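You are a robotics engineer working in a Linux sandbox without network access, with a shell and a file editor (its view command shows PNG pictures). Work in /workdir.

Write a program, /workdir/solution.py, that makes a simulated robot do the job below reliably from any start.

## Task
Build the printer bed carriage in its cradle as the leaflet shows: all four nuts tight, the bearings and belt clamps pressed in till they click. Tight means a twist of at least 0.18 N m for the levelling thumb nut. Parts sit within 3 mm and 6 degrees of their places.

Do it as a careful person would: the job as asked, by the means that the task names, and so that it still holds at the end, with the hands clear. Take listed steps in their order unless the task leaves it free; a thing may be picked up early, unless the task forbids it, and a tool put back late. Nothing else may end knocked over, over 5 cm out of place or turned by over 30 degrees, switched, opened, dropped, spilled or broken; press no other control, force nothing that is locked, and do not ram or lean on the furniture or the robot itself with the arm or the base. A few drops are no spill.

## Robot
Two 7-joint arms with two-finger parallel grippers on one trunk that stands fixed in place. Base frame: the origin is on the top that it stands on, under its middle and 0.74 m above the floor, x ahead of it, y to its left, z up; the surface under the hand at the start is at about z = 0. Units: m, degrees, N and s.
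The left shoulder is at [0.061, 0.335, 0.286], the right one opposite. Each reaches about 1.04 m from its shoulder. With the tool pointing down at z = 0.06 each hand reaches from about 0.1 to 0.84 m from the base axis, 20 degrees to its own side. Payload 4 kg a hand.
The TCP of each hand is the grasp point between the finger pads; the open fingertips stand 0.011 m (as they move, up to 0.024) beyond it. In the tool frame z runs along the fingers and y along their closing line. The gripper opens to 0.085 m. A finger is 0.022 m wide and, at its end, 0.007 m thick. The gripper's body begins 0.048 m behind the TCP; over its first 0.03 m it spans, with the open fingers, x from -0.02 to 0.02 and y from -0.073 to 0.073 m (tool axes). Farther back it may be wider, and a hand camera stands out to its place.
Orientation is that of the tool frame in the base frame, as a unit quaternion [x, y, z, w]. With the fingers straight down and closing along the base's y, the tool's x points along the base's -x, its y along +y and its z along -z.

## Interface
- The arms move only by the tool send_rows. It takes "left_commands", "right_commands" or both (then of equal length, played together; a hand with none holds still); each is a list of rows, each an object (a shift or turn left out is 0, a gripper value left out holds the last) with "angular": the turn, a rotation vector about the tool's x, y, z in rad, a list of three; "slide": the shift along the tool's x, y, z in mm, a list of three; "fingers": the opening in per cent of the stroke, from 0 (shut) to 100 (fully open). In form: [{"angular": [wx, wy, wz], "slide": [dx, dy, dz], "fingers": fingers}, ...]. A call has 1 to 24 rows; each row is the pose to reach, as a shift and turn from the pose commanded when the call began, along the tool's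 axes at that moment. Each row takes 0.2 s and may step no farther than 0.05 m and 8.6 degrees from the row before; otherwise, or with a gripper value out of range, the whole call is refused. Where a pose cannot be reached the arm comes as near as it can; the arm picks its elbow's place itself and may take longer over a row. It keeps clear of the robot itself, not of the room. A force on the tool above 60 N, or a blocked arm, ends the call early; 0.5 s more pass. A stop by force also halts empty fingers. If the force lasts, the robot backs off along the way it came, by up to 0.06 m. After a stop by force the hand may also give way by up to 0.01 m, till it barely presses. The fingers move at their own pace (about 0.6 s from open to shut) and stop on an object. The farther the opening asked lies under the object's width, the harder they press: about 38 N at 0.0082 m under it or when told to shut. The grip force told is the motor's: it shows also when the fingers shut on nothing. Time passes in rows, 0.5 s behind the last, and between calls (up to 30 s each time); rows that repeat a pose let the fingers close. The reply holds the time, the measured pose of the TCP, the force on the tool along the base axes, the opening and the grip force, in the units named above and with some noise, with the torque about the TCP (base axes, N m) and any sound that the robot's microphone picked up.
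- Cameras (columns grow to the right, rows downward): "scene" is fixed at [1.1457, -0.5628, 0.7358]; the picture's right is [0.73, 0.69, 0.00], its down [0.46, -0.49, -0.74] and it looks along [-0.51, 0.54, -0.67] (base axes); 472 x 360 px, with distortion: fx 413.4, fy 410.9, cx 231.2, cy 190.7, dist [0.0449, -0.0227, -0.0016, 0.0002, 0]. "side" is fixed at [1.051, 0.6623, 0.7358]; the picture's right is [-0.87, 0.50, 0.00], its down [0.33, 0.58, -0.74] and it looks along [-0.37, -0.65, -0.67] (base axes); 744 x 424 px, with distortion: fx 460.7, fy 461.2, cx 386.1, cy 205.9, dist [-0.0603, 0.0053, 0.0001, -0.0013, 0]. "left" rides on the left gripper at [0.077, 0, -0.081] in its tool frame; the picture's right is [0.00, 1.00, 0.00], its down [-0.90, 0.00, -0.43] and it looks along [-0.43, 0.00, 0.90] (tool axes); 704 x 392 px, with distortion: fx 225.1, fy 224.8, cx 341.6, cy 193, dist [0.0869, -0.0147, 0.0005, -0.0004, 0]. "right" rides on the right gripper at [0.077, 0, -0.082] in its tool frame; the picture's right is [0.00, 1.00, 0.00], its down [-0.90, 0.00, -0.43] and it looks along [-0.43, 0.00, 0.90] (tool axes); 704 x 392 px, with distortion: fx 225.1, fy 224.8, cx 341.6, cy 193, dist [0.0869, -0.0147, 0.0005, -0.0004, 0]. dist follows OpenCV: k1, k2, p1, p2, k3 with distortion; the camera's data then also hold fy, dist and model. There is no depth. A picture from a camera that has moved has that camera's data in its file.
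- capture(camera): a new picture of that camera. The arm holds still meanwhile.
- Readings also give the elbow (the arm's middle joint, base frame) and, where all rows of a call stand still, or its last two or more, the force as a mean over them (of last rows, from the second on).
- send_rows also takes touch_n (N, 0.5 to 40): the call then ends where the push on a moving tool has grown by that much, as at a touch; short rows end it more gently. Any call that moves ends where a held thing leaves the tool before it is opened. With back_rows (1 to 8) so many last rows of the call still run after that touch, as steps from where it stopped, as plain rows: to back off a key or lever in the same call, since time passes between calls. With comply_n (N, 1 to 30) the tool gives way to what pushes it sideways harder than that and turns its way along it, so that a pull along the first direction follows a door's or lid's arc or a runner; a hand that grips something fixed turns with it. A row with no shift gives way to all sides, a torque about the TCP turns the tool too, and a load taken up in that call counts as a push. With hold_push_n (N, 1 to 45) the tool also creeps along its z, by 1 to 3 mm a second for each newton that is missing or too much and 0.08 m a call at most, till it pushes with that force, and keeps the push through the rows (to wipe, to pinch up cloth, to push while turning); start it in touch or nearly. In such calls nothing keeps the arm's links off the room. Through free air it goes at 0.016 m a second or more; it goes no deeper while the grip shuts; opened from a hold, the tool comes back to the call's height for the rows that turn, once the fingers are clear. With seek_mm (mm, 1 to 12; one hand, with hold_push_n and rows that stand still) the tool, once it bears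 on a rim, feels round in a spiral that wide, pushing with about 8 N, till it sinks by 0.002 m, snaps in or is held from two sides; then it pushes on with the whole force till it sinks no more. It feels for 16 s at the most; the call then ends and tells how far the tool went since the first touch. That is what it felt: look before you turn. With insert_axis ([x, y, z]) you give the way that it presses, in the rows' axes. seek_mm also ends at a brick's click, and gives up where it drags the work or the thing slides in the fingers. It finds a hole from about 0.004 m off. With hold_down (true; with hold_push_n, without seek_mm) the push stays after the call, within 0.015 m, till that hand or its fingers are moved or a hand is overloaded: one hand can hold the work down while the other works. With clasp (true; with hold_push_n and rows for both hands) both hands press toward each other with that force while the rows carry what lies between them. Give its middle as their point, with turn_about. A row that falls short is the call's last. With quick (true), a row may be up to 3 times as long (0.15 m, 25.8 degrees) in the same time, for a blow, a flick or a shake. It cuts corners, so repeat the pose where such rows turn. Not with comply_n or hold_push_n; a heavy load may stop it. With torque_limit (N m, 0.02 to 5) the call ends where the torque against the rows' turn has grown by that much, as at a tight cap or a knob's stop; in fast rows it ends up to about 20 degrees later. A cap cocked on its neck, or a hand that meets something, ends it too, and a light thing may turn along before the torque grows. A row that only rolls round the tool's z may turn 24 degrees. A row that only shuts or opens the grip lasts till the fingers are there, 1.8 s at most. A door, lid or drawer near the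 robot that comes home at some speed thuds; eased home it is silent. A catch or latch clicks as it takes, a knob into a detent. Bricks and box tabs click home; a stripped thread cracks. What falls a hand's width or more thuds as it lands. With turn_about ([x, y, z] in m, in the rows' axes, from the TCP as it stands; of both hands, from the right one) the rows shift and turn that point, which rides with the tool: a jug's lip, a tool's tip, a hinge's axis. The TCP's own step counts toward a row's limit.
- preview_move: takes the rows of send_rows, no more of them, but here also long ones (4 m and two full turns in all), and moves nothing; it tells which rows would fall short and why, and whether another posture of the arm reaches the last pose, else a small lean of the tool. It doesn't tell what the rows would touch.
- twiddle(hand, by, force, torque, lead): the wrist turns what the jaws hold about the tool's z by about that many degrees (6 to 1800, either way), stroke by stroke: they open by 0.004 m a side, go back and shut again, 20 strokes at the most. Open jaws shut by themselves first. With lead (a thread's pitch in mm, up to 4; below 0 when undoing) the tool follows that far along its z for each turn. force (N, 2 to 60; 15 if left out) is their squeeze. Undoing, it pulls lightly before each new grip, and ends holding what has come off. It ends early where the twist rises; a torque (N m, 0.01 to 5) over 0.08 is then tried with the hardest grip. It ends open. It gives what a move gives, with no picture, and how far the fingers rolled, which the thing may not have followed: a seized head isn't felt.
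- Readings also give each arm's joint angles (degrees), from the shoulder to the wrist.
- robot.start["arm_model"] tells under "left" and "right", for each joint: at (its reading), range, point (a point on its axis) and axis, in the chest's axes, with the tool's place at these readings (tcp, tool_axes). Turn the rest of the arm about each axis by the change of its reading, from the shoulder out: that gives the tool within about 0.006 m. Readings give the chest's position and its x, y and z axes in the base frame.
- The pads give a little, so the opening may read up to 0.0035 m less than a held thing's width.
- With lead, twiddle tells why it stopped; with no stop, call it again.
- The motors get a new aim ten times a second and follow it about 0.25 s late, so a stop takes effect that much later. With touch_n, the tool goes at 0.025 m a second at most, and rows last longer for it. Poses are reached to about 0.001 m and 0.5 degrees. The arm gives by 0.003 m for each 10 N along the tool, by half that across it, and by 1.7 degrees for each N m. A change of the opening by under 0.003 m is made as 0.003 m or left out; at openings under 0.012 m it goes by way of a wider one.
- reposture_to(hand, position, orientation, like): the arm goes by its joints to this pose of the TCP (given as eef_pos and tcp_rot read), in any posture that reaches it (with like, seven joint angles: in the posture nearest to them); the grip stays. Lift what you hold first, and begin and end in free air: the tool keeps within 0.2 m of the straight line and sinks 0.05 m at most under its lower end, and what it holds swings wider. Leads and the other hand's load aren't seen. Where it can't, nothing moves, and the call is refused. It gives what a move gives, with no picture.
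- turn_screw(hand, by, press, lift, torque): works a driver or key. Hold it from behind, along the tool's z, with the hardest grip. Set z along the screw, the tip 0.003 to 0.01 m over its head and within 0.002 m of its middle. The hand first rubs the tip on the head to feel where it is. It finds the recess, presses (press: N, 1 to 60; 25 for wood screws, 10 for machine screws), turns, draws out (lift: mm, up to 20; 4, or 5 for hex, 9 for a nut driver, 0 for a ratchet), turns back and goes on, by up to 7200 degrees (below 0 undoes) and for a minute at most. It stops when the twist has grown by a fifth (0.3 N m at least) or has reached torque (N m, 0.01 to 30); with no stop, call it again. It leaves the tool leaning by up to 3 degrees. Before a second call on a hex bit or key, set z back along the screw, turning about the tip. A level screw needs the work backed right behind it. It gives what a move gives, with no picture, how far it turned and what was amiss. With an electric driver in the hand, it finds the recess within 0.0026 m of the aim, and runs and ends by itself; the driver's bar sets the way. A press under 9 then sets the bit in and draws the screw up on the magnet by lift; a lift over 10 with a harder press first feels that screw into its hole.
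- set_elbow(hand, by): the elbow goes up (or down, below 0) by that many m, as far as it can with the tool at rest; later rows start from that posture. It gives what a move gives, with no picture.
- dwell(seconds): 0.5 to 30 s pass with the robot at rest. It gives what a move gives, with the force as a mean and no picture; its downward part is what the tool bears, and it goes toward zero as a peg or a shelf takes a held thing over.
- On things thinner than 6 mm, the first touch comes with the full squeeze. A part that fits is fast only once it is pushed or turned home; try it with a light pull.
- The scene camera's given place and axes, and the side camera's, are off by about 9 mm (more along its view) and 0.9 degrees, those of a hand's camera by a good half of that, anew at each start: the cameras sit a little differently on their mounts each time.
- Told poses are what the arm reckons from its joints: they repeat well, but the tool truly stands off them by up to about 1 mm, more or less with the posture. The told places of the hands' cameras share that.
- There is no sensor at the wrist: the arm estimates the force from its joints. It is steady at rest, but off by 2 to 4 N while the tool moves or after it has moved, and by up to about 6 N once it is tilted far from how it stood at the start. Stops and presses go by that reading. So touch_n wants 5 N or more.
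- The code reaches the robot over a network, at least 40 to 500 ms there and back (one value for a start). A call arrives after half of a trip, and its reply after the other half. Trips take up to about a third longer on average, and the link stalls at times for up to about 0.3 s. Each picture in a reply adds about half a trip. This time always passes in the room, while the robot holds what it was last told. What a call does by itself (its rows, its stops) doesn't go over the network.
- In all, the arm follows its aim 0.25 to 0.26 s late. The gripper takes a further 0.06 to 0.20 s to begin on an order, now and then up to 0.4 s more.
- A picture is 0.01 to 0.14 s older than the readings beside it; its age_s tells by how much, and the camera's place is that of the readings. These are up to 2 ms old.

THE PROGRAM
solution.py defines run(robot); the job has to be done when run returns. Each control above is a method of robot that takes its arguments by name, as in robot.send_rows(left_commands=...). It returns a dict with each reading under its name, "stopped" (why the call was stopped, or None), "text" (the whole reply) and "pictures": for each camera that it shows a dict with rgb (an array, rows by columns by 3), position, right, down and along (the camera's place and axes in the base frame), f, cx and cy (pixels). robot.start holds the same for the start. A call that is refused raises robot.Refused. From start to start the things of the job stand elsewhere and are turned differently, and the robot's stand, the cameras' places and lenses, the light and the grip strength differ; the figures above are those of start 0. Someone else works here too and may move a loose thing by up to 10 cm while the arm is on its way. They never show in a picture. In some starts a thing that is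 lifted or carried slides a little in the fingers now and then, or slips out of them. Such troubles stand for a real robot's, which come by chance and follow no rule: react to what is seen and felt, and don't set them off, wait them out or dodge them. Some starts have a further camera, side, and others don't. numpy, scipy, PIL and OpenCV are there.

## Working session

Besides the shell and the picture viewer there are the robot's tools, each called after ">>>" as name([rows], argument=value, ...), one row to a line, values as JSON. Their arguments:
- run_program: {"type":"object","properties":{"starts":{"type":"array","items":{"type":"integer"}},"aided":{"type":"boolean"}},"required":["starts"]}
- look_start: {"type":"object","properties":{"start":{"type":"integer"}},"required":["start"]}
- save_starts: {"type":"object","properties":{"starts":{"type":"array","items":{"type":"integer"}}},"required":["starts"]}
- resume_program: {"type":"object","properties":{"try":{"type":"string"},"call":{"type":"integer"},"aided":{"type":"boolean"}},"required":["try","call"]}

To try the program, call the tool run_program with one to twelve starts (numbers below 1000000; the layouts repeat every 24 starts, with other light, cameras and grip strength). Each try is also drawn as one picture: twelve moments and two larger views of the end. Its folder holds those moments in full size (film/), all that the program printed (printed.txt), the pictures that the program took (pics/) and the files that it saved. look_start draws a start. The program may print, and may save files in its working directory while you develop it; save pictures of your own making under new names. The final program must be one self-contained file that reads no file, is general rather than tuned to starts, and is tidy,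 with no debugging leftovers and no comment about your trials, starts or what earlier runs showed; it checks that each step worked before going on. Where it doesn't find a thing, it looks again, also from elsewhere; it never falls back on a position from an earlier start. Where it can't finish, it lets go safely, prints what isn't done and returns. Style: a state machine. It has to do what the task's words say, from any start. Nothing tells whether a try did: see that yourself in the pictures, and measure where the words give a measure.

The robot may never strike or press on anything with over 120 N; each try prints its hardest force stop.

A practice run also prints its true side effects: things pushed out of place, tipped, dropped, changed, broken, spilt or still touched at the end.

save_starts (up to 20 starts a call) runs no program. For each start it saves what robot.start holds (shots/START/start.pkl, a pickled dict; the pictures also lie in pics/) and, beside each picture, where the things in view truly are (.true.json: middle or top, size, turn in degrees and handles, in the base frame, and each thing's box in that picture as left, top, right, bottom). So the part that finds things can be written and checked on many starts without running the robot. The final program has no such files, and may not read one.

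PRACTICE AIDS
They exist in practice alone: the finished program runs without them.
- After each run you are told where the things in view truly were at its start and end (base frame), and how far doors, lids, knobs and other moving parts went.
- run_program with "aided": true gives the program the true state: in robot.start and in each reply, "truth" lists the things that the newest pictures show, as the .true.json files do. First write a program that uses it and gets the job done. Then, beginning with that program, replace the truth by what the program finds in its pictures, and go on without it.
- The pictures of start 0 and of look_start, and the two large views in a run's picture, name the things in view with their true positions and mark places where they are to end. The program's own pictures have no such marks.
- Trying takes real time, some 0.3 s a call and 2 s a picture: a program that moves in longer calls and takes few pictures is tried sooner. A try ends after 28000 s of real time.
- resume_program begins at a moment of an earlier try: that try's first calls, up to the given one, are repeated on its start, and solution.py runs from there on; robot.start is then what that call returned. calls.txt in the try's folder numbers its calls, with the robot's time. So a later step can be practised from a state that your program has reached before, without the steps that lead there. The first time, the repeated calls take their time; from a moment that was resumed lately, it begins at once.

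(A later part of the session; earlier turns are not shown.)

```bash
cd /workdir && cat src/ee_find.py src/f_arm.py
```

```text
# ---------------------------------------------------------------- finding things

# How far a pose may be off, in millimetres and degrees along and about level axes.
ON_THE_BENCH = np.array([4, 4, 0.01, 0.01, 0.01, 8])
ASKEW = np.array([6, 6, 8, 5, 5, 8])


class Part:
    def __init__(self, kind, place):
        self.kind, self.pose = kind, place
        self.fitted = False
        self.fast = False

    @property
    def middle(self):
        return carry(self.pose, middle_of(self.kind.bulk))

    @property
    def solids(self):
        return placed(self.pose, self.kind.bulk)


def middle_of(solids):
    corners = np.vstack(solids)
    return (corners.min(0) + corners.max(0)) / 2


def colour_gains(views, cradle):
    """The gains that take a camera's colour cast out of its pictures."""
    casts = []
    for solids, neutral in SWATCHES:
        seen = np.median(np.vstack([view.rgb[view.paint(placed(cradle, solids)) & view.clear()] for view in views]), 0)
        casts.append(np.log(seen / seen[1] / neutral))
    return np.exp(-np.mean(casts, 0))


def find_cradle(views, near=None):
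    if near is None:
        chart, yaws = Chart((0.3, 0.0), np.array([0.8, 1.2]), 0.005, MAT_TOP), np.arange(0, 180, 6) * DEG
    else:
        chart, yaws = Chart(near[:2, 3], 0.2, 0.002, MAT_TOP), yaw_of(near) + np.arange(-12, 13) * DEG
    place, score = match(chart, chart.overlay(views, green), MAT[0].solids, [BOARD], yaws)
    if score < 0.45:
        raise Trouble("the cradle is not in sight")
    return place


def find_leaflet(views, bench):
    chart = Chart(carry(bench, (-0.3, 0, 0)), np.array([0.16, 0.6]), 0.002, 0.0)
    place, score = match(chart, chart.overlay(views, pale), [block(-14, 0, -210, 210, 0, 0)],
                         [block(0, 14, -210, 210, 0, 0), block(-14, 14, -300, 300, 0, 0)],
                         yaw_of(bench) + np.arange(-20, 21) * DEG)
    return place if score > 0.5 else None


def best_views(views, point, count):
    """The nearest views that have a point well inside the picture."""
    showing = [view for view in views if view.inside(view.project(point), 12)]
    return sorted(showing, key=lambda view: norm(view.eye - point))[:count]


def find_flat(kind, views, bench, screens):
    """The pose of a large flat part, or None. It lies on the bench, unless it fits clearly better higher up."""
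    layer = kind.layers[0]
    reach = np.abs(np.vstack(layer.solids)).max(0) / MM + 12
    best, least = None, 0.4
    for height, spread in ((0, ON_THE_BENCH), (0.006, ASKEW), (0.02, ASKEW), (0.034, ASKEW)):
        chart = Chart(carry(bench, middle_of([WORKPLACE])), np.ptp(WORKPLACE, axis=0)[:2] / 2 + 0.04, 0.003,
                      height + 0.004)
        guess, score = match(chart, chart.overlay(views, layer.colour, screens), layer.solids,
                             [block(-reach[0], reach[0], -reach[1], reach[1], 0, 0)], np.arange(0, 180, 3) * DEG)
        if score > 0.35:
            guess = raised(guess, height)
            found = fit(best_views(views, guess[:3, 3], 3), kind.layers, guess, guess, spread, (8, 6, 4, 2, 2), screens)
            rise = max((carry(found.pose, solid) - solid)[:, 2].max() for solid in layer.solids)
            if found.support > least and (height == 0 or rise > 0.005):
                best, least = found.pose, found.support + (0.08 if height == 0 else 0)
    return best


def spots(kind, view, clear, floor):
    """The pixels in the middle of the spots that have the colour and the size of a small part."""
    layer = kind.layers[0]
    _, _, stats, pixels = cv2.connectedComponentsWithStats(((view.map(layer.colour) > 0.5) & clear).astype(np.uint8))
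    for area, pixel in zip(stats[1:, cv2.CC_STAT_AREA], pixels[1:]):
        point = view.meet(pixel, 0.01)
        if area > 20 and floor(point) is not None:
            if 0.35 < area / max(view.paint(placed(shift(*point[:2]) @ kind.rests[0], layer.solids)).sum(), 1) < 2.8:
                yield point, pixel


def find_small(kind, views, screens, floor):
    """The poses of the small parts of a kind with their scores, the likeliest first.

    `floor` tells the height of what lies at a point, or None where no part is looked for.
    """
    layer, middle = kind.layers[0], np.vstack(kind.layers[0].solids).mean(0)
    clear = {view: view.clear(screens) for view in views}
    sightings = [(view, point, pixel) for view in views for point, pixel in spots(kind, view, clear[view], floor)]
    found = []
    for view, point, pixel in sorted(sightings, key=lambda sighting: norm(sighting[0].eye - sighting[1])):
        if any(score > 0.75 and norm((carry(place, middle) - point)[:2]) < 0.016 for score, place in found):
            continue
        near = [view, *best_views([other for other in views if other is not view and other.shows(point, clear[other])],
                                  point, 2)]
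        guesses = []
        for rest, yaw in product(kind.rests, np.arange(0, 360, 15) * DEG):
            turned = shift(z=floor(point)) @ spin(Z, yaw) @ rest
            centre = carry(turned, middle)
            guesses.append(pose(view.meet(pixel, centre[2]) - centre) @ turned)
        guesses.sort(key=lambda guess: -resemblance(near[:2], layer, guess, clear))
        if resemblance(near[:2], layer, guesses[0], clear) > 0.3:
            fits = [fit(near, kind.layers, guess, pose(carry(guess, middle)), ON_THE_BENCH, (4, 3, 2), screens).pose
                    for guess in guesses[:6]]
            found.append(max(((resemblance(near, layer, place, clear), place) for place in fits),
                             key=lambda pair: pair[0]))
    distinct = []
    for score, place in sorted(found, key=lambda pair: -pair[0]):
        if score > 0.45 and all(norm(carry(place, middle) - carry(other, middle)) > 0.014 for _, other in distinct):
            distinct.append((score, place))
    return distinct
# ---------------------------------------------------------------- moving an arm

class Arm:
    """Commands and readings of one arm; `aim` is the pose that the tool was last told to hold."""

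    def __init__(self, station, hand):
        self.station, self.hand = station, hand
        start = station.robot.start
        self.kinematics = Kinematics(start["arm_model"][hand], start)
        self.mount = inverse(self.tool) @ View(start["pictures"][hand]).pose
        self.aim = self.tool
        self.gains = np.ones(3)
        self.cradle = None
        self.load = np.zeros((0, 4))
        outward = np.sign(self.kinematics.shoulder[1]) * 35 * DEG
        self.parking = shift(*self.kinematics.shoulder[:2]) @ spin(Z, outward) @ shift(0.4, 0, 0.33) @ pointing(0, 0)

    def reading(self, name):
        return np.array(self.station.readings[f"{self.hand}_{name}"], float)

    @property
    def tool(self):
        return pose(self.reading("eef_pos"), Rotation.from_quat(self.reading("tcp_rot")).as_rotvec())

    @property
    def joints(self):
        return np.radians(self.reading("joint angles"))

    @property
    def opening(self):
        return float(np.clip(self.reading("width"), 0, STROKE))

    def balls(self, joints, hand):
        links, tool = self.kinematics.link_balls(joints)
        return np.vstack([links, moved_balls(tool, hand)])

    def hand_and_load(self):
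        return np.vstack([hand_balls(self.opening), self.load])

    def capture(self):
        """A picture whose pose is reckoned from the tool's, so that both are off in the same way."""
        self.rest()
        return self.view_of(self.station.robot.capture(camera=self.hand)["pictures"][self.hand])

    def view_of(self, picture):
        view = View(picture, self.gains)
        view.tool = self.tool
        view.mount(self.mount)
        view.screens = placed(view.tool, finger_solids(self.opening))
        return view

    def send(self, poses, fingers=None, **options):
        """One call through these poses; gives the reason for a stop, if any."""
        rows = []
        back = inverse(self.aim)
        for target, opening in zip(poses, np.broadcast_to(fingers, len(poses))):
            step = back @ target
            rows.append({"slide": (step[:3, 3] / MM).tolist(), "angular": turn_of(step).tolist()})
            if opening is not None:
                rows[-1]["fingers"] = float(np.clip(100 * opening / STROKE, 0, 100))
        stopped = self.station.call("send_rows", **{f"{self.hand}_commands": rows}, **options)["stopped"]
        self.aim = self.tool if stopped or "hold_push_n" in options else poses[-1]
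        return stopped

    def follow(self, path, stride=0.035, **options):
        """Goes through the poses of a path, in rows that are short enough; gives the reason for a stop."""
        rows = [self.aim]
        for target in path:
            first, step = rows[-1], inverse(rows[-1]) @ target
            count = int(max(norm(step[:3, 3]) / stride, norm(turn_of(step)) / (7.5 * DEG))) + 1
            rows += [between(first, target, (k + 1) / count) for k in range(count)]
        for index in range(1, len(rows), 24):
            stopped = self.send(rows[index:index + 24], **options)
            if stopped or not self.near(self.aim, 0.015):
                return stopped or "it fell short"
        return None

    def near(self, target, distance, angle=np.pi):
        step = inverse(self.tool) @ target
        return norm(step[:3, 3]) <= distance and norm(turn_of(step)) <= angle

    def go(self, *path, stride=0.035, **options):
        """Follows a path through free air, where the readings tell how well the aim is known."""
        stopped = self.follow(path, stride, **options)
        arrived = not stopped and self.near(path[-1], 0.006, 3 * DEG)
        if norm(self.reading("force")) < 9:
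            self.aim = between(self.aim, self.tool, 0.35 if self.near(self.aim, 0.0015) else 1.0)
        if not arrived:
            raise Trouble(f"the {self.hand} arm did not arrive: {stopped or 'it fell short'}")

    def settle(self, target):
        """Takes the tool exactly over a place. The joints stick in small steps, so each new try is from higher up."""
        self.go(target, stride=0.005, touch_n=12)
        for _ in range(4):
            if apart(self.tool, target) < 0.35 * MM and self.near(target, MM, 0.2 * DEG):
                break
            if self.tool[2, 3] > target[2, 3] + 1.5 * MM:
                raise Trouble(f"the {self.hand} hand bears on something")
            self.go(raised(target, 0.003), target)

    def set_fingers(self, opening):
        self.send([self.aim], fingers=opening)

    def rest(self, seconds=0.5):
        self.station.call("dwell", seconds=seconds)

    def fits(self, target, obstacles, hand, margin):
        """Whether the arm can stand with its tool at this pose."""
        joints, strain = self.kinematics.solve(target)
        return (np.isfinite(strain[0]) and obstacles.clearance(moved_balls(target, hand)) >= margin
                and obstacles.clearance(self.kinematics.link_balls(joints[0])[0]) >= margin)

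    def lifted(self, tool, hand, height):
        """A pose over this one with all of the hand above a height, drawn in or out where reach asks for it."""
        rise = max(height - (carry(tool, hand[:, :3])[:, 2] - hand[:, 3]).min(), 0.0)
        inward = np.append(self.kinematics.shoulder[:2] - tool[:2, 3], 0)
        for pull in sorted(np.arange(-0.1, 0.21, 0.01), key=abs):
            target = pose(rise * Z + pull * inward / norm(inward)) @ tool
            if np.isfinite(self.kinematics.solve(target)[1][0]):
                return target
        return None

    def route(self, target, obstacles):
        """A clear path to a pose: up, over by way of the joints, and down."""
        hand, here = self.hand_and_load(), self.tool
        least = min(obstacles.clearance(moved_balls(end, hand)) for end in (here, target))
        heights = (0.0, 0.06, 0.075, 0.1, 0.14, 0.2, 0.3)
        for height, bow in product(heights if apart(here, target) < 0.05 else heights[1:], (0.0, 0.12)):
            ends = [self.lifted(end, hand, height) for end in (here, target)]
            if any(end is None for end in ends):
                continue
            first, last = self.kinematics.solve(ends)[0]
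            count = int(max(np.abs(last - first).max() / (5 * DEG), norm(ends[1][:3, 3] - ends[0][:3, 3]) / 0.02)) + 1
            over = [self.kinematics.forward(first + share * (last - first))[2] for share in np.arange(1, count) / count]
            over = [raised(step, bow * np.sin(np.pi * (k + 1) / count)) for k, step in enumerate(over)]
            ramps = [between(low, high, share) for low, high in zip((here, target), ends) for share in (0.3, 0.6, 1)]
            margin = 0.012 if height else min(0.012, least - MM)
            if (all(self.fits(step, obstacles, hand, max(margin, 0.004)) for step in over)
                    and all(self.fits(step, obstacles, hand, min(0.004, least - MM)) for step in ramps)):
                return [ends[0], *over, ends[1], target]
        raise Trouble(f"the {self.hand} arm has no clear way")

    def travel(self, target, obstacles):
        self.go(*self.route(target, obstacles))
        if abs(self.joints[2]) > 12 * DEG and obstacles.clearance(moved_balls(target, self.hand_and_load())) > 0.012:
            self.take_posture(target)

    def take_posture(self, target):
        """Goes by the joints to the posture with the elbow up."""
        reply = self.station.call("reposture_to", hand=self.hand, position=target[:3, 3].tolist(),
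                                  orientation=Rotation.from_matrix(target[:3, :3]).as_quat().tolist(),
                                  like=np.degrees(self.kinematics.solve(target)[0][0]).tolist())
        self.aim = self.tool if reply["stopped"] else target
        if reply["stopped"]:
            raise Trouble(f"the {self.hand} arm did not arrive: {reply['stopped']}")

    def sweep_clearance(self, target, obstacles):
        """The least gap on the way that take_posture would go."""
        first, last = self.joints, self.kinematics.solve(target)[0][0]
        hand = self.hand_and_load()
        return min(obstacles.clearance(self.balls(first + share * (last - first), hand))
                   for share in np.linspace(0.05, 1, 20))
```

```bash
cd /workdir && cat src/g_station.py src/h_plan.py
```

```text
# ---------------------------------------------------------------- the workplace

class Station:
    """The robot at its bench, and what is known of the things on the bench."""

    def __init__(self, robot):
        self.robot = robot
        self.readings = dict(robot.start)
        self.arms = [Arm(self, hand) for hand in ("left", "right")]
        self.working = []
        self.cradle = self.bench = self.leaflet = None
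        self.parts = []
        self.clicked = False
        self.failed_holds = Counter()

    def call(self, name, **arguments):
        try:
            reply = getattr(self.robot, name)(**arguments)
        except self.robot.Refused as refusal:
            raise Trouble(f"{name} was refused: {refusal}") from refusal
        self.readings.update(reply)
        self.clicked |= any(sound in str(reply.get("heard")) for sound in ("snap", "click"))
        return reply

    def obstacles(self, arm, without=(), parked=False):
        """All that this arm has to keep off; with `parked`, the other arm is taken to be out of the way."""
        room = Obstacles()
        room.add(np.eye(4), TRUNK)
        if self.cradle is None:
            room.add(np.eye(4), [UNKNOWN_BENCH])
        else:
            room.add(self.cradle, [BOARD, *STOPS])
            room.add(self.bench, SURROUNDINGS)
            room.add(*((self.bench, LEAFLET_ANYWHERE) if self.leaflet is None else (self.leaflet, LEAFLET)))
        for other in self.arms:
            room.add_balls(np.array([(*other.kinematics.shoulder[:2], z, 0.05) for z in np.arange(0, 0.21, 0.04)]))
            if other is not arm and not (parked and other in self.working):
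                balls = other.balls(other.joints, other.hand_and_load())
                room.add_balls(balls[balls[:, 3] > 0] + (0, 0, 0, 0.02))
        for part in self.parts:
            if part not in without:
                room.add(part.pose, part.kind.bulk)
        return room

    def park(self, arm):
        if not arm.near(arm.parking, 0.02):
            arm.travel(arm.parking, self.obstacles(arm))

    def make_way(self, arm):
        for other in self.working:
            if other is not arm:
                self.park(other)

    def unfold(self, arm):
        """Takes an arm from whatever posture it is in to its parking place, with the elbow up."""
        for lift in (0.0, 0.06, 0.12):
            target = raised(arm.parking, lift)
            if arm.tool[2, 3] < target[2, 3]:
                arm.follow([raised(arm.tool, target[2, 3] - arm.tool[2, 3])])
            if arm.sweep_clearance(target, self.obstacles(arm)) > 0.005:
                arm.take_posture(target)
                return
        raise Trouble(f"the {arm.hand} arm has no room to unfold")

    def look(self, arm, choices):
        """A picture from the best of some tool poses, given with their costs; None if the arm can reach none."""
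        self.make_way(arm)
        room, hand = self.obstacles(arm), arm.hand_and_load()
        poses, costs = zip(*choices)
        costs = costs + arm.kinematics.solve(poses)[1]
        for index in np.argsort(costs)[:min(60, np.isfinite(costs).sum())]:
            if arm.fits(poses[index], room, hand, 0.02):
                arm.travel(poses[index], room)
                return arm.capture()
        return None

    def nearest_arm(self, point):
        return min(self.working, key=lambda arm: norm(arm.kinematics.shoulder[:2] - point[:2]))

    def look_down(self, point, distance, arm=None, heading=None):
        """A picture of a point from as nearly straight above as the arm can manage."""
        sight = CAMERA_LOOKS - 0.1 * CAMERA_DOWN
        choices = [(pose(point) @ pointing(turn, lean) @ pose(-distance * sight - CAMERA_AT),
                    3 * (lean - 22 * DEG) ** 2 + (0 if heading is None else 1 - np.cos(turn - heading)))
                   for turn in np.arange(0, 360, 15) * DEG for lean in np.arange(-30, 61, 7.5) * DEG]
        return self.look(arm or self.nearest_arm(point), choices)

    def view_round(self, arm):
        """Pictures of all that lies within an arm's reach."""
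        base = shift(*arm.kinematics.shoulder[:2])
        side = np.sign(base[1, 3])
        views = [self.look(arm, [(base @ spin(Z, side * heading * DEG) @ shift(reach, 0, 0.38) @ pointing(0, 25 * DEG),
                                  -reach) for reach in (0.3, 0.4, 0.5)]) for heading in (80, 20, -30)]
        self.park(arm)
        return [view for view in views if view is not None]

    def view_cradle(self, arm):
        """Pictures of the cradle with the hand rolled to several sides."""
        centre = self.cradle[:3, 3] + MAT_TOP * Z
        outward = centre[:2] - arm.kinematics.shoulder[:2]
        views = []
        for swing, roll, distance in ((0, -100, 0.11), (30, -30, 0.15), (0, 0, 0.08), (-30, 30, 0.15), (0, 100, 0.11)):
            heading = np.arctan2(outward[1], outward[0]) + swing * DEG
            views.append(self.look(arm, [
                (pose(centre) @ pointing(heading, lean) @ spin(Z, roll * DEG) @ shift(z=-distance), 2 * lean ** 2)
                for lean in np.arange(-40, 61, 5) * DEG]))
        return [view for view in views if view is not None]

    def view_bench(self, arm, points, distance):
        """Pictures of those points of the bench that lie on this arm's side."""
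        points = [point for point in carry(self.bench, points) if self.nearest_arm(point) is arm]
        views = [self.look_down(point, distance, arm, yaw_of(self.bench)) for point in points]
        return [view for view in views if view is not None]

    def calibrate(self, arm):
        """Finds how an arm's camera sits and tints; gives the pictures that this took."""
        near = self.view_cradle(arm)
        far = self.view_bench(arm, OVERVIEW, 0.33)
        if len(near) < 3:
            raise Trouble(f"the {arm.hand} arm cannot view the cradle")
        arm.mount, arm.cradle = calibrate(near + far, arm.mount, find_cradle(near, self.cradle))
        arm.gains = colour_gains(near, arm.cradle)
        for view in near + far:
            view.mount(arm.mount)
            view.balance(arm.gains)
        self.set_cradle(arm.cradle)
        return far + near[1::2]

    def set_cradle(self, cradle):
        self.cradle = cradle
        self.bench = max((cradle @ spin(Z, side * 90 * DEG) for side in (1, -1)), key=lambda frame: frame[0, 0])

    # ------------------------------------------------------------ keeping track of the parts

    def of_kind(self, kind):
        return [part for part in self.parts if part.kind is kind]

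    def floor(self, point):
        """The height of what a loose part would lie on at a point; None outside the workplace."""
        if not covers(self.bench, [WORKPLACE], point):
            return None
        sheets = [(self.cradle, BOARD)] + [(part.pose, sheet) for part in self.parts if part.kind in FLAT
                                           for sheet in part.kind.layers[0].solids]
        return max([0.0] + [carry(place, sheet)[:, 2].max() for place, sheet in sheets
                            if covers(place, [sheet], point)])

    def resting(self, place):
        """How a bearing lies at a place: level, or with one end up on the edge of something."""
        along = np.linspace(-0.022, 0.022, 23)
        heights = np.array([self.floor(point) or 0.0 for point in carry(place, np.outer(along, X))])
        slopes = np.arange(-20, 21) * 0.015
        middles = (heights - np.outer(slopes, along)).max(1)
        best = np.argmin(middles + 1e-4 * np.abs(slopes))
        return (shift(*place[:2, 3], middles[best]) @ spin(Z, yaw_of(place)) @ spin(Y, -np.arctan(slopes[best]))
                @ BEARING.rests[0])

    def screens(self, kind):
        """What may hide a part of this kind in a picture, or look like it."""
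        solids = [*TRUNK, *(rod(*arm.kinematics.shoulder[:2] / MM, 0, 340, 50, 12) for arm in self.arms)]
        if self.leaflet is not None:
            solids += placed(self.leaflet, LEAFLET)
        if kind in (BEARING, REST):
            solids += placed(self.cradle, STOPS)
            solids += [solid for part in self.parts if part.kind in FLAT for solid in part.solids]
        return solids + [solid for part in self.parts if part.fitted and (part.kind in SMALL or kind is CLAMP)
                         for solid in part.solids]

    def search(self, kind, views):
        """The loose parts of a kind that these pictures show, the likeliest first."""
        if kind in FLAT:
            places = [find_flat(kind, views, self.bench, self.screens(kind))]
        else:
            places = [place for _, place in find_small(kind, views, self.screens(kind), self.floor)]
        return [Part(kind, place) for place in places if place is not None]

    def take_stock(self, views):
        """Lists the loose parts anew."""
        self.parts = [part for part in self.parts if part.fitted]
        for kind in FLAT + SMALL:
            missing = kind.count - len(self.of_kind(kind))
            self.parts += self.search(kind, views)[:missing] if missing else []

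    def loose(self, kind):
        return [part for part in self.of_kind(kind) if not part.fitted]

    def view_closely(self, point, distance=0.16):
        """Pictures of a point from two sides."""
        arm = self.nearest_arm(point)
        outward = point[:2] - arm.kinematics.shoulder[:2]
        views = [self.look_down(point, distance, arm, np.arctan2(outward[1], outward[0]) + swing * DEG)
                 for swing in (-60, 60)]
        if None in views:
            raise Trouble("no camera can be brought close")
        return views

    def inspect(self, part):
        """Finds from close by how a small part lies, and whether it leans on something."""
        views = self.view_closely(part.middle)
        found = [other for other in self.search(part.kind, views) if norm(other.middle - part.middle) < 0.025]
        if not found:
            raise Trouble(f"the {part.kind.name} is not where it should be")
        part.pose = self.resting(found[0].pose) if part.kind is BEARING else found[0].pose
        self.measure(part, views)

    def confirm(self, part, view):
        """Measures a part in a picture; if that does not show it clearly, looks again from two sides."""
        try:
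            self.measure(part, [view])
        except Trouble:
            self.measure(part, self.view_closely(part.middle))

    def measure(self, part, views):
        """Finds from close pictures where exactly a part is."""
        bottom = np.vstack(part.solids)[:, 2].min()
        around = [solid for other in self.parts if other is not part for solid in other.solids]
        screens = [solid for solid in around + placed(self.cradle, STOPS) if solid[:, 2].max() > bottom + 0.006]
        round_from_above = part.kind in (SPRING, NUT) and abs(part.pose[2, 2]) > 0.99
        spread = ON_THE_BENCH * (1, 1, 1, 1, 1, 0.001 if round_from_above else 1)
        frame = pose(part.middle, Z * yaw_of(part.pose))
        found = fit(views, part.kind.layers, part.pose, frame, spread, (10, 6, 3, 2), screens)
        if found.support < (0.35 if part.fast else 0.5) and (part.kind in FLAT or resemblance(
                views, part.kind.layers[0], found.pose, {view: view.clear(screens) for view in views}) < 0.45):
            raise Trouble(f"the {part.kind.name} is not where it should be")
        part.pose = found.pose
        return found
# ---------------------------------------------------------------- planning how a part gets to its place

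JAW_GAP = 0.004
Move = namedtuple("Move", "arm grasp start end goal cost")


def over(tool):
    """The pose from which the hand looks at a part before taking it."""
    return raised(tool, 0.022) @ shift(z=-0.025)


def free_spots(station, part):
    """Some well spread places on the bare bench where a part can be set down and taken anew."""
    grid = carry(station.bench, [(x, y, 0.01) for x in np.arange(-0.28, 0.11, 0.02)
                                 for y in np.arange(-0.42, 0.43, 0.02)])
    radius = norm(np.vstack(part.kind.bulk) - middle_of(part.kind.bulk)).max()
    room = station.obstacles(None, [part], parked=True)
    gaps = room.gaps(np.column_stack([grid, np.full(len(grid), radius)]))
    stretch = sum(np.abs(norm(grid[:, :2] - arm.kinematics.shoulder[:2]) - 0.48) for arm in station.working)
    spots = []
    for index in np.argsort(0.1 * stretch - np.minimum(gaps, 0.08)):
        if gaps[index] > 0.022 and all(norm(grid[index] - spot) > 0.11 for spot in spots):
            spots.append(grid[index])
    return [shift(*spot[:2]) for spot in spots[:6]]


def plan_move(station, part, goals, final=None):
    """The first move of the cheapest chain of moves that takes a part to one of the goals.

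    Between moves the part is set down on a free spot, in any way that it can lie. In the graph of the search,
    each place of the part is joined to each hold (an arm and a grasp) that works there. If a `final` hold is
    given, only that one may be used at the goals.
    """
    kind = part.kind
    stages = [spot @ spin(Z, yaw) @ rest for spot in free_spots(station, part) for rest in kind.rests
              for yaw in np.arange(0, 360, 20 if len(kind.symmetries) < 4 or tilt_of(rest) > 0.1 else 360) * DEG]
    places = np.array([part.pose, *goals, *stages])
    holds = list(product(station.working, kind.grasps))
    rooms = {arm: station.obstacles(arm, [part], parked=True) for arm in station.working}
    hands = [np.vstack([hand_balls(grasp.width + gap) for gap in (0, 2 * JAW_GAP)]) for _, grasp in holds]

    tools = places[:, None, None] @ np.array(kind.symmetries) @ np.array([grasp.tool for _, grasp in holds])[:, None]
    costs = np.full(tools.shape[:3], np.inf)
    for index, (arm, grasp) in enumerate(holds):
        heights = tools[:, index, :, 2] @ np.column_stack([hands[index][:, :3], np.ones(len(hands[index]))]).T
        above = (heights - hands[index][:, 3]).min(-1) > 0.5 * MM
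        if final is not None and not (arm is final.arm and grasp is final.grasp):
            above[1:1 + len(goals)] = False
        if above.any():
            strains = [arm.kinematics.solve(raised(tools[:, index][above], lift))[1] for lift in (0.0, 0.04)]
            costs[:, index][above] = 0.7 + grasp.cost + station.failed_holds[arm, id(grasp)] + np.maximum(*strains)

    def surcharge(place, hold, turn):
        """Infinite where the hand has no room, and a little where it has to be taken from a tight spot."""
        arm, tool, hand = holds[hold][0], tools[place, hold, turn], hands[hold]
        if not all(arm.fits(step, rooms[arm], hand, 0.5 * MM) for step in (tool, raised(tool, 0.012), over(tool))):
            return np.inf
        return float(place == 0 and rooms[arm].gaps(moved_balls(raised(tool, 0.002), hand)).min() < 0.0025)

    checked = set()
    for _ in range(900):
        graph = np.zeros((len(places) + len(holds),) * 2)
        graph[:len(places), len(places):] = np.nan_to_num(costs.min(2), posinf=0)
        totals, before = dijkstra(graph, directed=False, indices=0, return_predecessors=True)
        goal = int(np.argmin(totals[1:1 + len(goals)]))
        if np.isinf(totals[1 + goal]):
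            break
        chain = [1 + goal]
        while chain[0] != 0:
            chain.insert(0, before[chain[0]])
        links = [(min(pair), max(pair) - len(places)) for pair in zip(chain, chain[1:])]
        links = [(*link, int(costs[link].argmin())) for link in links]
        if checked.issuperset(links):
            arm, grasp = holds[links[0][1]]
            return Move(arm, grasp, tools[links[0]], tools[links[1]], goal if len(links) == 2 else None,
                        totals[1 + goal])
        for link in links:
            while link not in checked and np.isfinite(costs[link]):
                costs[link] += surcharge(*link)
                checked.add(link)
                link = (*link[:2], int(costs[link[:2]].argmin()))
    raise Trouble(f"no hand can take the {kind.name} to its place")


Swing = namedtuple("Swing", "arm grasp yaw span")


def plan_swing(station, place):
    """How a hand can turn a nut at this place: clockwise from `yaw` through `span`.

    Far studs are out of reach for an upright hand, so the hand leans and swings round the stud on a cone.
    """
    choices = []
    for arm, grasp in product(station.working, NUT.grasps):
        tools = np.array([place @ turn @ grasp.tool for turn in ANY_TURN])
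        strains = np.maximum(*(arm.kinematics.solve(raised(tools, lift))[1] for lift in (0.0, 0.04)))
        for first, steps in product(range(len(tools)), (4, 6, 8)):
            sweep = np.arange(first, first - steps - 1, -1)
            choices.append((strains[sweep].max() + 3 * grasp.cost + 5 / steps, arm, grasp, tools[sweep]))
    rooms = {arm: station.obstacles(arm, [nut for nut in station.of_kind(NUT) if apart(nut.pose, place) < 0.01],
                                    parked=True) for arm in station.working}
    for cost, arm, grasp, tools in sorted(choices, key=lambda choice: choice[0]):
        hand = hand_balls(grasp.width + 2 * JAW_GAP)
        if np.isfinite(cost) and all(arm.fits(tool, rooms[arm], hand, MM) for tool in (*tools, over(tools[0]))):
            return Swing(arm, grasp, yaw_of(tools[0] @ inverse(grasp.tool)), (len(tools) - 1) * 15 * DEG)
    raise Trouble("no hand can turn a nut there")
```

```bash
cd /workdir && cat src/i_handle.py
```

```text
# ---------------------------------------------------------------- handling parts

IN_THE_HAND = np.array([2, 0.5, 2, 1, 6, 1])
TOUCH = 6


class Hold:
    """A part in a hand; `seat` is its pose in the tool frame, and `seen` how it showed when it was taken."""

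    def __init__(self, station, part, move):
        self.station, self.part, self.arm, self.grasp = station, part, move.arm, move.grasp
        self.seat = self.seen = inverse(move.grasp.tool)
        self.origin, self.landing = move.start @ self.seat, move.end @ self.seat
        self.opening = move.grasp.width + 2 * JAW_GAP
        part.pose = self.origin

    @property
    def gripping(self):
        return self.arm.reading("grasp_force") > 5 and self.arm.opening > 0.004

    @property
    def crosswise(self):
        """Whether a standing clamp is a quarter turn from how it was thought to be; its head is nearly square."""
        return (self.part.kind is CLAMP and tilt_of(self.origin) < 0.1
                and (self.arm.opening > 0.017) != (self.grasp.width > 0.017))

    def tool_for(self, place):
        return place @ inverse(self.seat)

    def approach(self):
        """Looks at the part from close by and brings the open fingers down round it."""
        station, part, arm = self.station, self.part, self.arm
        station.make_way(arm)
        arm.set_fingers(self.opening)
        arm.travel(over(self.tool_for(part.pose)), station.obstacles(arm))
        expected = part.pose
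        station.measure(part, [arm.capture()])
        if apart(part.pose, expected) > 0.008:
            raise Trouble(f"the {part.kind.name} has moved")
        self.origin, tool = part.pose, self.tool_for(part.pose)
        arm.settle(raised(tool, 0.012))
        if arm.follow([tool], stride=0.002, touch_n=TOUCH) and not arm.near(tool, 0.002):
            raise Trouble(f"the fingers met something beside the {part.kind.name}")

    def take(self):
        arm, kind = self.arm, self.part.kind
        self.approach()
        arm.set_fingers(0.0)
        if abs(arm.opening - self.grasp.width + 0.001) > 0.003:
            arm.set_fingers(max(self.opening, arm.opening + 2 * JAW_GAP))
            raise Trouble(f"the fingers missed the {kind.name}")
        self.seat = self.seen = pose((inverse(arm.tool) @ self.tool_for(self.origin))[:3, 3] * (1, 0, 1)) @ self.seat
        self.seen = self.sight(arm.capture()).pose
        if kind in FLAT:
            self.seat = self.seen
        arm.load = moved_balls(self.seat, balls_of(kind.bulk))
        arm.go(raised(arm.aim, 0.02), stride=0.006)
        self.feel()

    def feel(self):
        if not self.gripping:
            raise Trouble(f"the {self.part.kind.name} slipped out of the fingers")

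    def sight(self, view):
        """How the part sits in the hand, going by a picture."""
        found = fit([view], self.part.kind.layers, view.tool @ self.seen, view.tool, IN_THE_HAND, (8, 4, 2, 2))
        return found._replace(pose=inverse(view.tool) @ found.pose)

    def bring_over(self, place, height):
        """Takes the part over a place; gives a picture from there, and follows the part if it has slid."""
        self.arm.travel(self.tool_for(raised(place, height)), self.station.obstacles(self.arm, [self.part]))
        view = self.arm.capture()
        self.feel()
        found = self.sight(view)
        if self.part.kind in FLAT and found.support > 0.5:
            self.seat = self.seen = found.pose
        self.part.pose = view.tool @ self.seat
        return view

    def height_over(self, place):
        self.part.pose = self.arm.tool @ self.seat
        return self.part.pose[2, 3] - place[2, 3]

    def lower(self, place, start):
        """Lowers the part straight to a place till it bears; gives how far over that place it is then."""
        self.arm.settle(self.tool_for(raised(place, start)))
        self.feel()
        self.arm.follow([self.tool_for(raised(place, -0.002))], stride=0.0015, touch_n=TOUCH)
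        return self.height_over(place)

    def insert(self, place, depth):
        """Lowers the part into its seat, feeling for the way in if it bears on the rim; gives the height left."""
        arm, self.station.clicked = self.arm, False
        if self.lower(place, depth + 0.004) > depth / 2:
            arm.send([arm.aim] * 3, seek_mm=3, hold_push_n=8, insert_axis=(-arm.aim[2, :3]).tolist())
        return self.height_over(place)

    def let_go(self):
        self.arm.set_fingers(max(self.opening, self.arm.opening + 2 * JAW_GAP))
        self.arm.load = np.zeros((0, 4))
        tool = self.arm.aim
        self.arm.go(raised(tool, 0.012), over(tool), stride=0.008)

    def put_down(self, place):
        self.bring_over(place, 0.02)
        if self.lower(place, 0.01) > 0.008:
            raise Trouble(f"something is in the way of the {self.part.kind.name}")
        self.let_go()
        self.part.pose = place


def plan_press(station, part):
    """An arm, and the pose at which its shut fingertips just touch the top of a part.

    A flat top takes the lowest edge of leaning fingers. A bearing takes their ends, which then lean across it.
    """
    top = pose(np.append(part.middle[:2], np.vstack(part.solids)[:, 2].max()))
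    choices = []
    for arm, turn, lean in product(station.working, ANY_TURN, LEANS):
        on_edge = lean != 0 and part.kind is not BEARING
        tool = top @ turn @ pinch(0, lean, 0, (0, 0) if on_edge else (11, -11 * abs(np.sin(lean)))).tool
        if lean == 0 or on_edge or abs(tool[:3, 1] @ part.pose[:3, 0]) > 0.85:
            choices.append((arm, tool, 3 * lean ** 2 + 0.2 * apart(arm.tool, tool)
                            + max(arm.kinematics.solve([raised(tool, 0.02), raised(tool, -0.03)])[1])))
    for arm, tool, cost in sorted(choices, key=lambda choice: choice[2]):
        if np.isfinite(cost) and arm.fits(tool, station.obstacles(arm, [part], parked=True), hand_balls(0.0), 0.002):
            return arm, tool
    raise Trouble(f"no hand can press on the {part.kind.name}")


def press_home(station, part):
    """Presses on a part, harder step by step, till it clicks. The arm gives far under such a push."""
    arm, tool = plan_press(station, part)
    station.make_way(arm)
    arm.set_fingers(0.0)
    arm.travel(raised(tool, 0.02), station.obstacles(arm))
    arm.go(raised(tool, 0.008), stride=0.01)
    for depth in np.arange(0.0, 0.045, 0.004):
        against_sliding = (arm.aim - tool)[:2, 3] - 0.5 * (arm.tool - tool)[:2, 3]
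        stopped = arm.send([between(arm.aim, shift(*against_sliding, -depth) @ tool, share) for share in (0.5, 1)])
        if stopped or station.clicked or norm(arm.reading("force")) > 40 or apart(arm.tool, tool) > 0.007:
            break
    arm.send([between(arm.aim, raised(tool, 0.008), share) for share in np.linspace(0.2, 1, 5)])
    arm.go(raised(tool, 0.03), stride=0.01)


THREAD_LEAD = 0.0008
SEATED_TWIST = 0.13


def stroke(swing, place, span):
    """Swings the open hand back round a nut, grips it with all its force, turns it and lets go.

    Gives the twist that was left at the end: how much the torque dropped as the fingers opened.
    """
    arm, grasp = swing.arm, swing.grasp

    def arc(first, last, press):
        return [pose(place[:3, 3] - press * Z, Z * (swing.yaw - angle)) @ grasp.tool
                for angle in np.linspace(first, last, int(abs(last - first) / (8.2 * DEG)) + 2)[1:]]

    turned = -yaw_of(spin(Z, -swing.yaw) @ arm.aim @ inverse(grasp.tool))
    if arm.send(arc(turned, 0, 0)) or arm.send([arm.aim, *arc(0, span, MM)], fingers=0.0):
        raise Trouble("the hand was stopped while it turned a nut")
    if abs(arm.opening - grasp.width + 0.001) > 0.003:
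        raise Trouble("the nut is not between the fingers")
    loaded = arm.reading("torque")[2]
    arm.set_fingers(grasp.width + 2 * JAW_GAP)
    return loaded - arm.reading("torque")[2]


def tighten(swing, place):
    """Turns a nut down its stud to a place and on till the pads slip, which takes more twist than the job asks.

    One reading of the twist is too noisy to tell a seated nut from a free one, and it varies with how the pads
    lie on the knurl, so the mean of several short strokes of different lengths is taken.
    """
    height = (swing.arm.aim @ inverse(swing.grasp.tool))[2, 3] - place[2, 3]
    for turns in (7, 2, 2):
        for _ in range(round(turns * 2 * np.pi / swing.span)):
            stroke(swing, raised(place, height), swing.span)
            height = max(height - THREAD_LEAD * swing.span / (2 * np.pi), 0.0)
        if np.mean([stroke(swing, place, span * DEG) for span in range(12, 34, 3)]) > SEATED_TWIST:
            return
    raise Trouble("a nut does not get tight")
```

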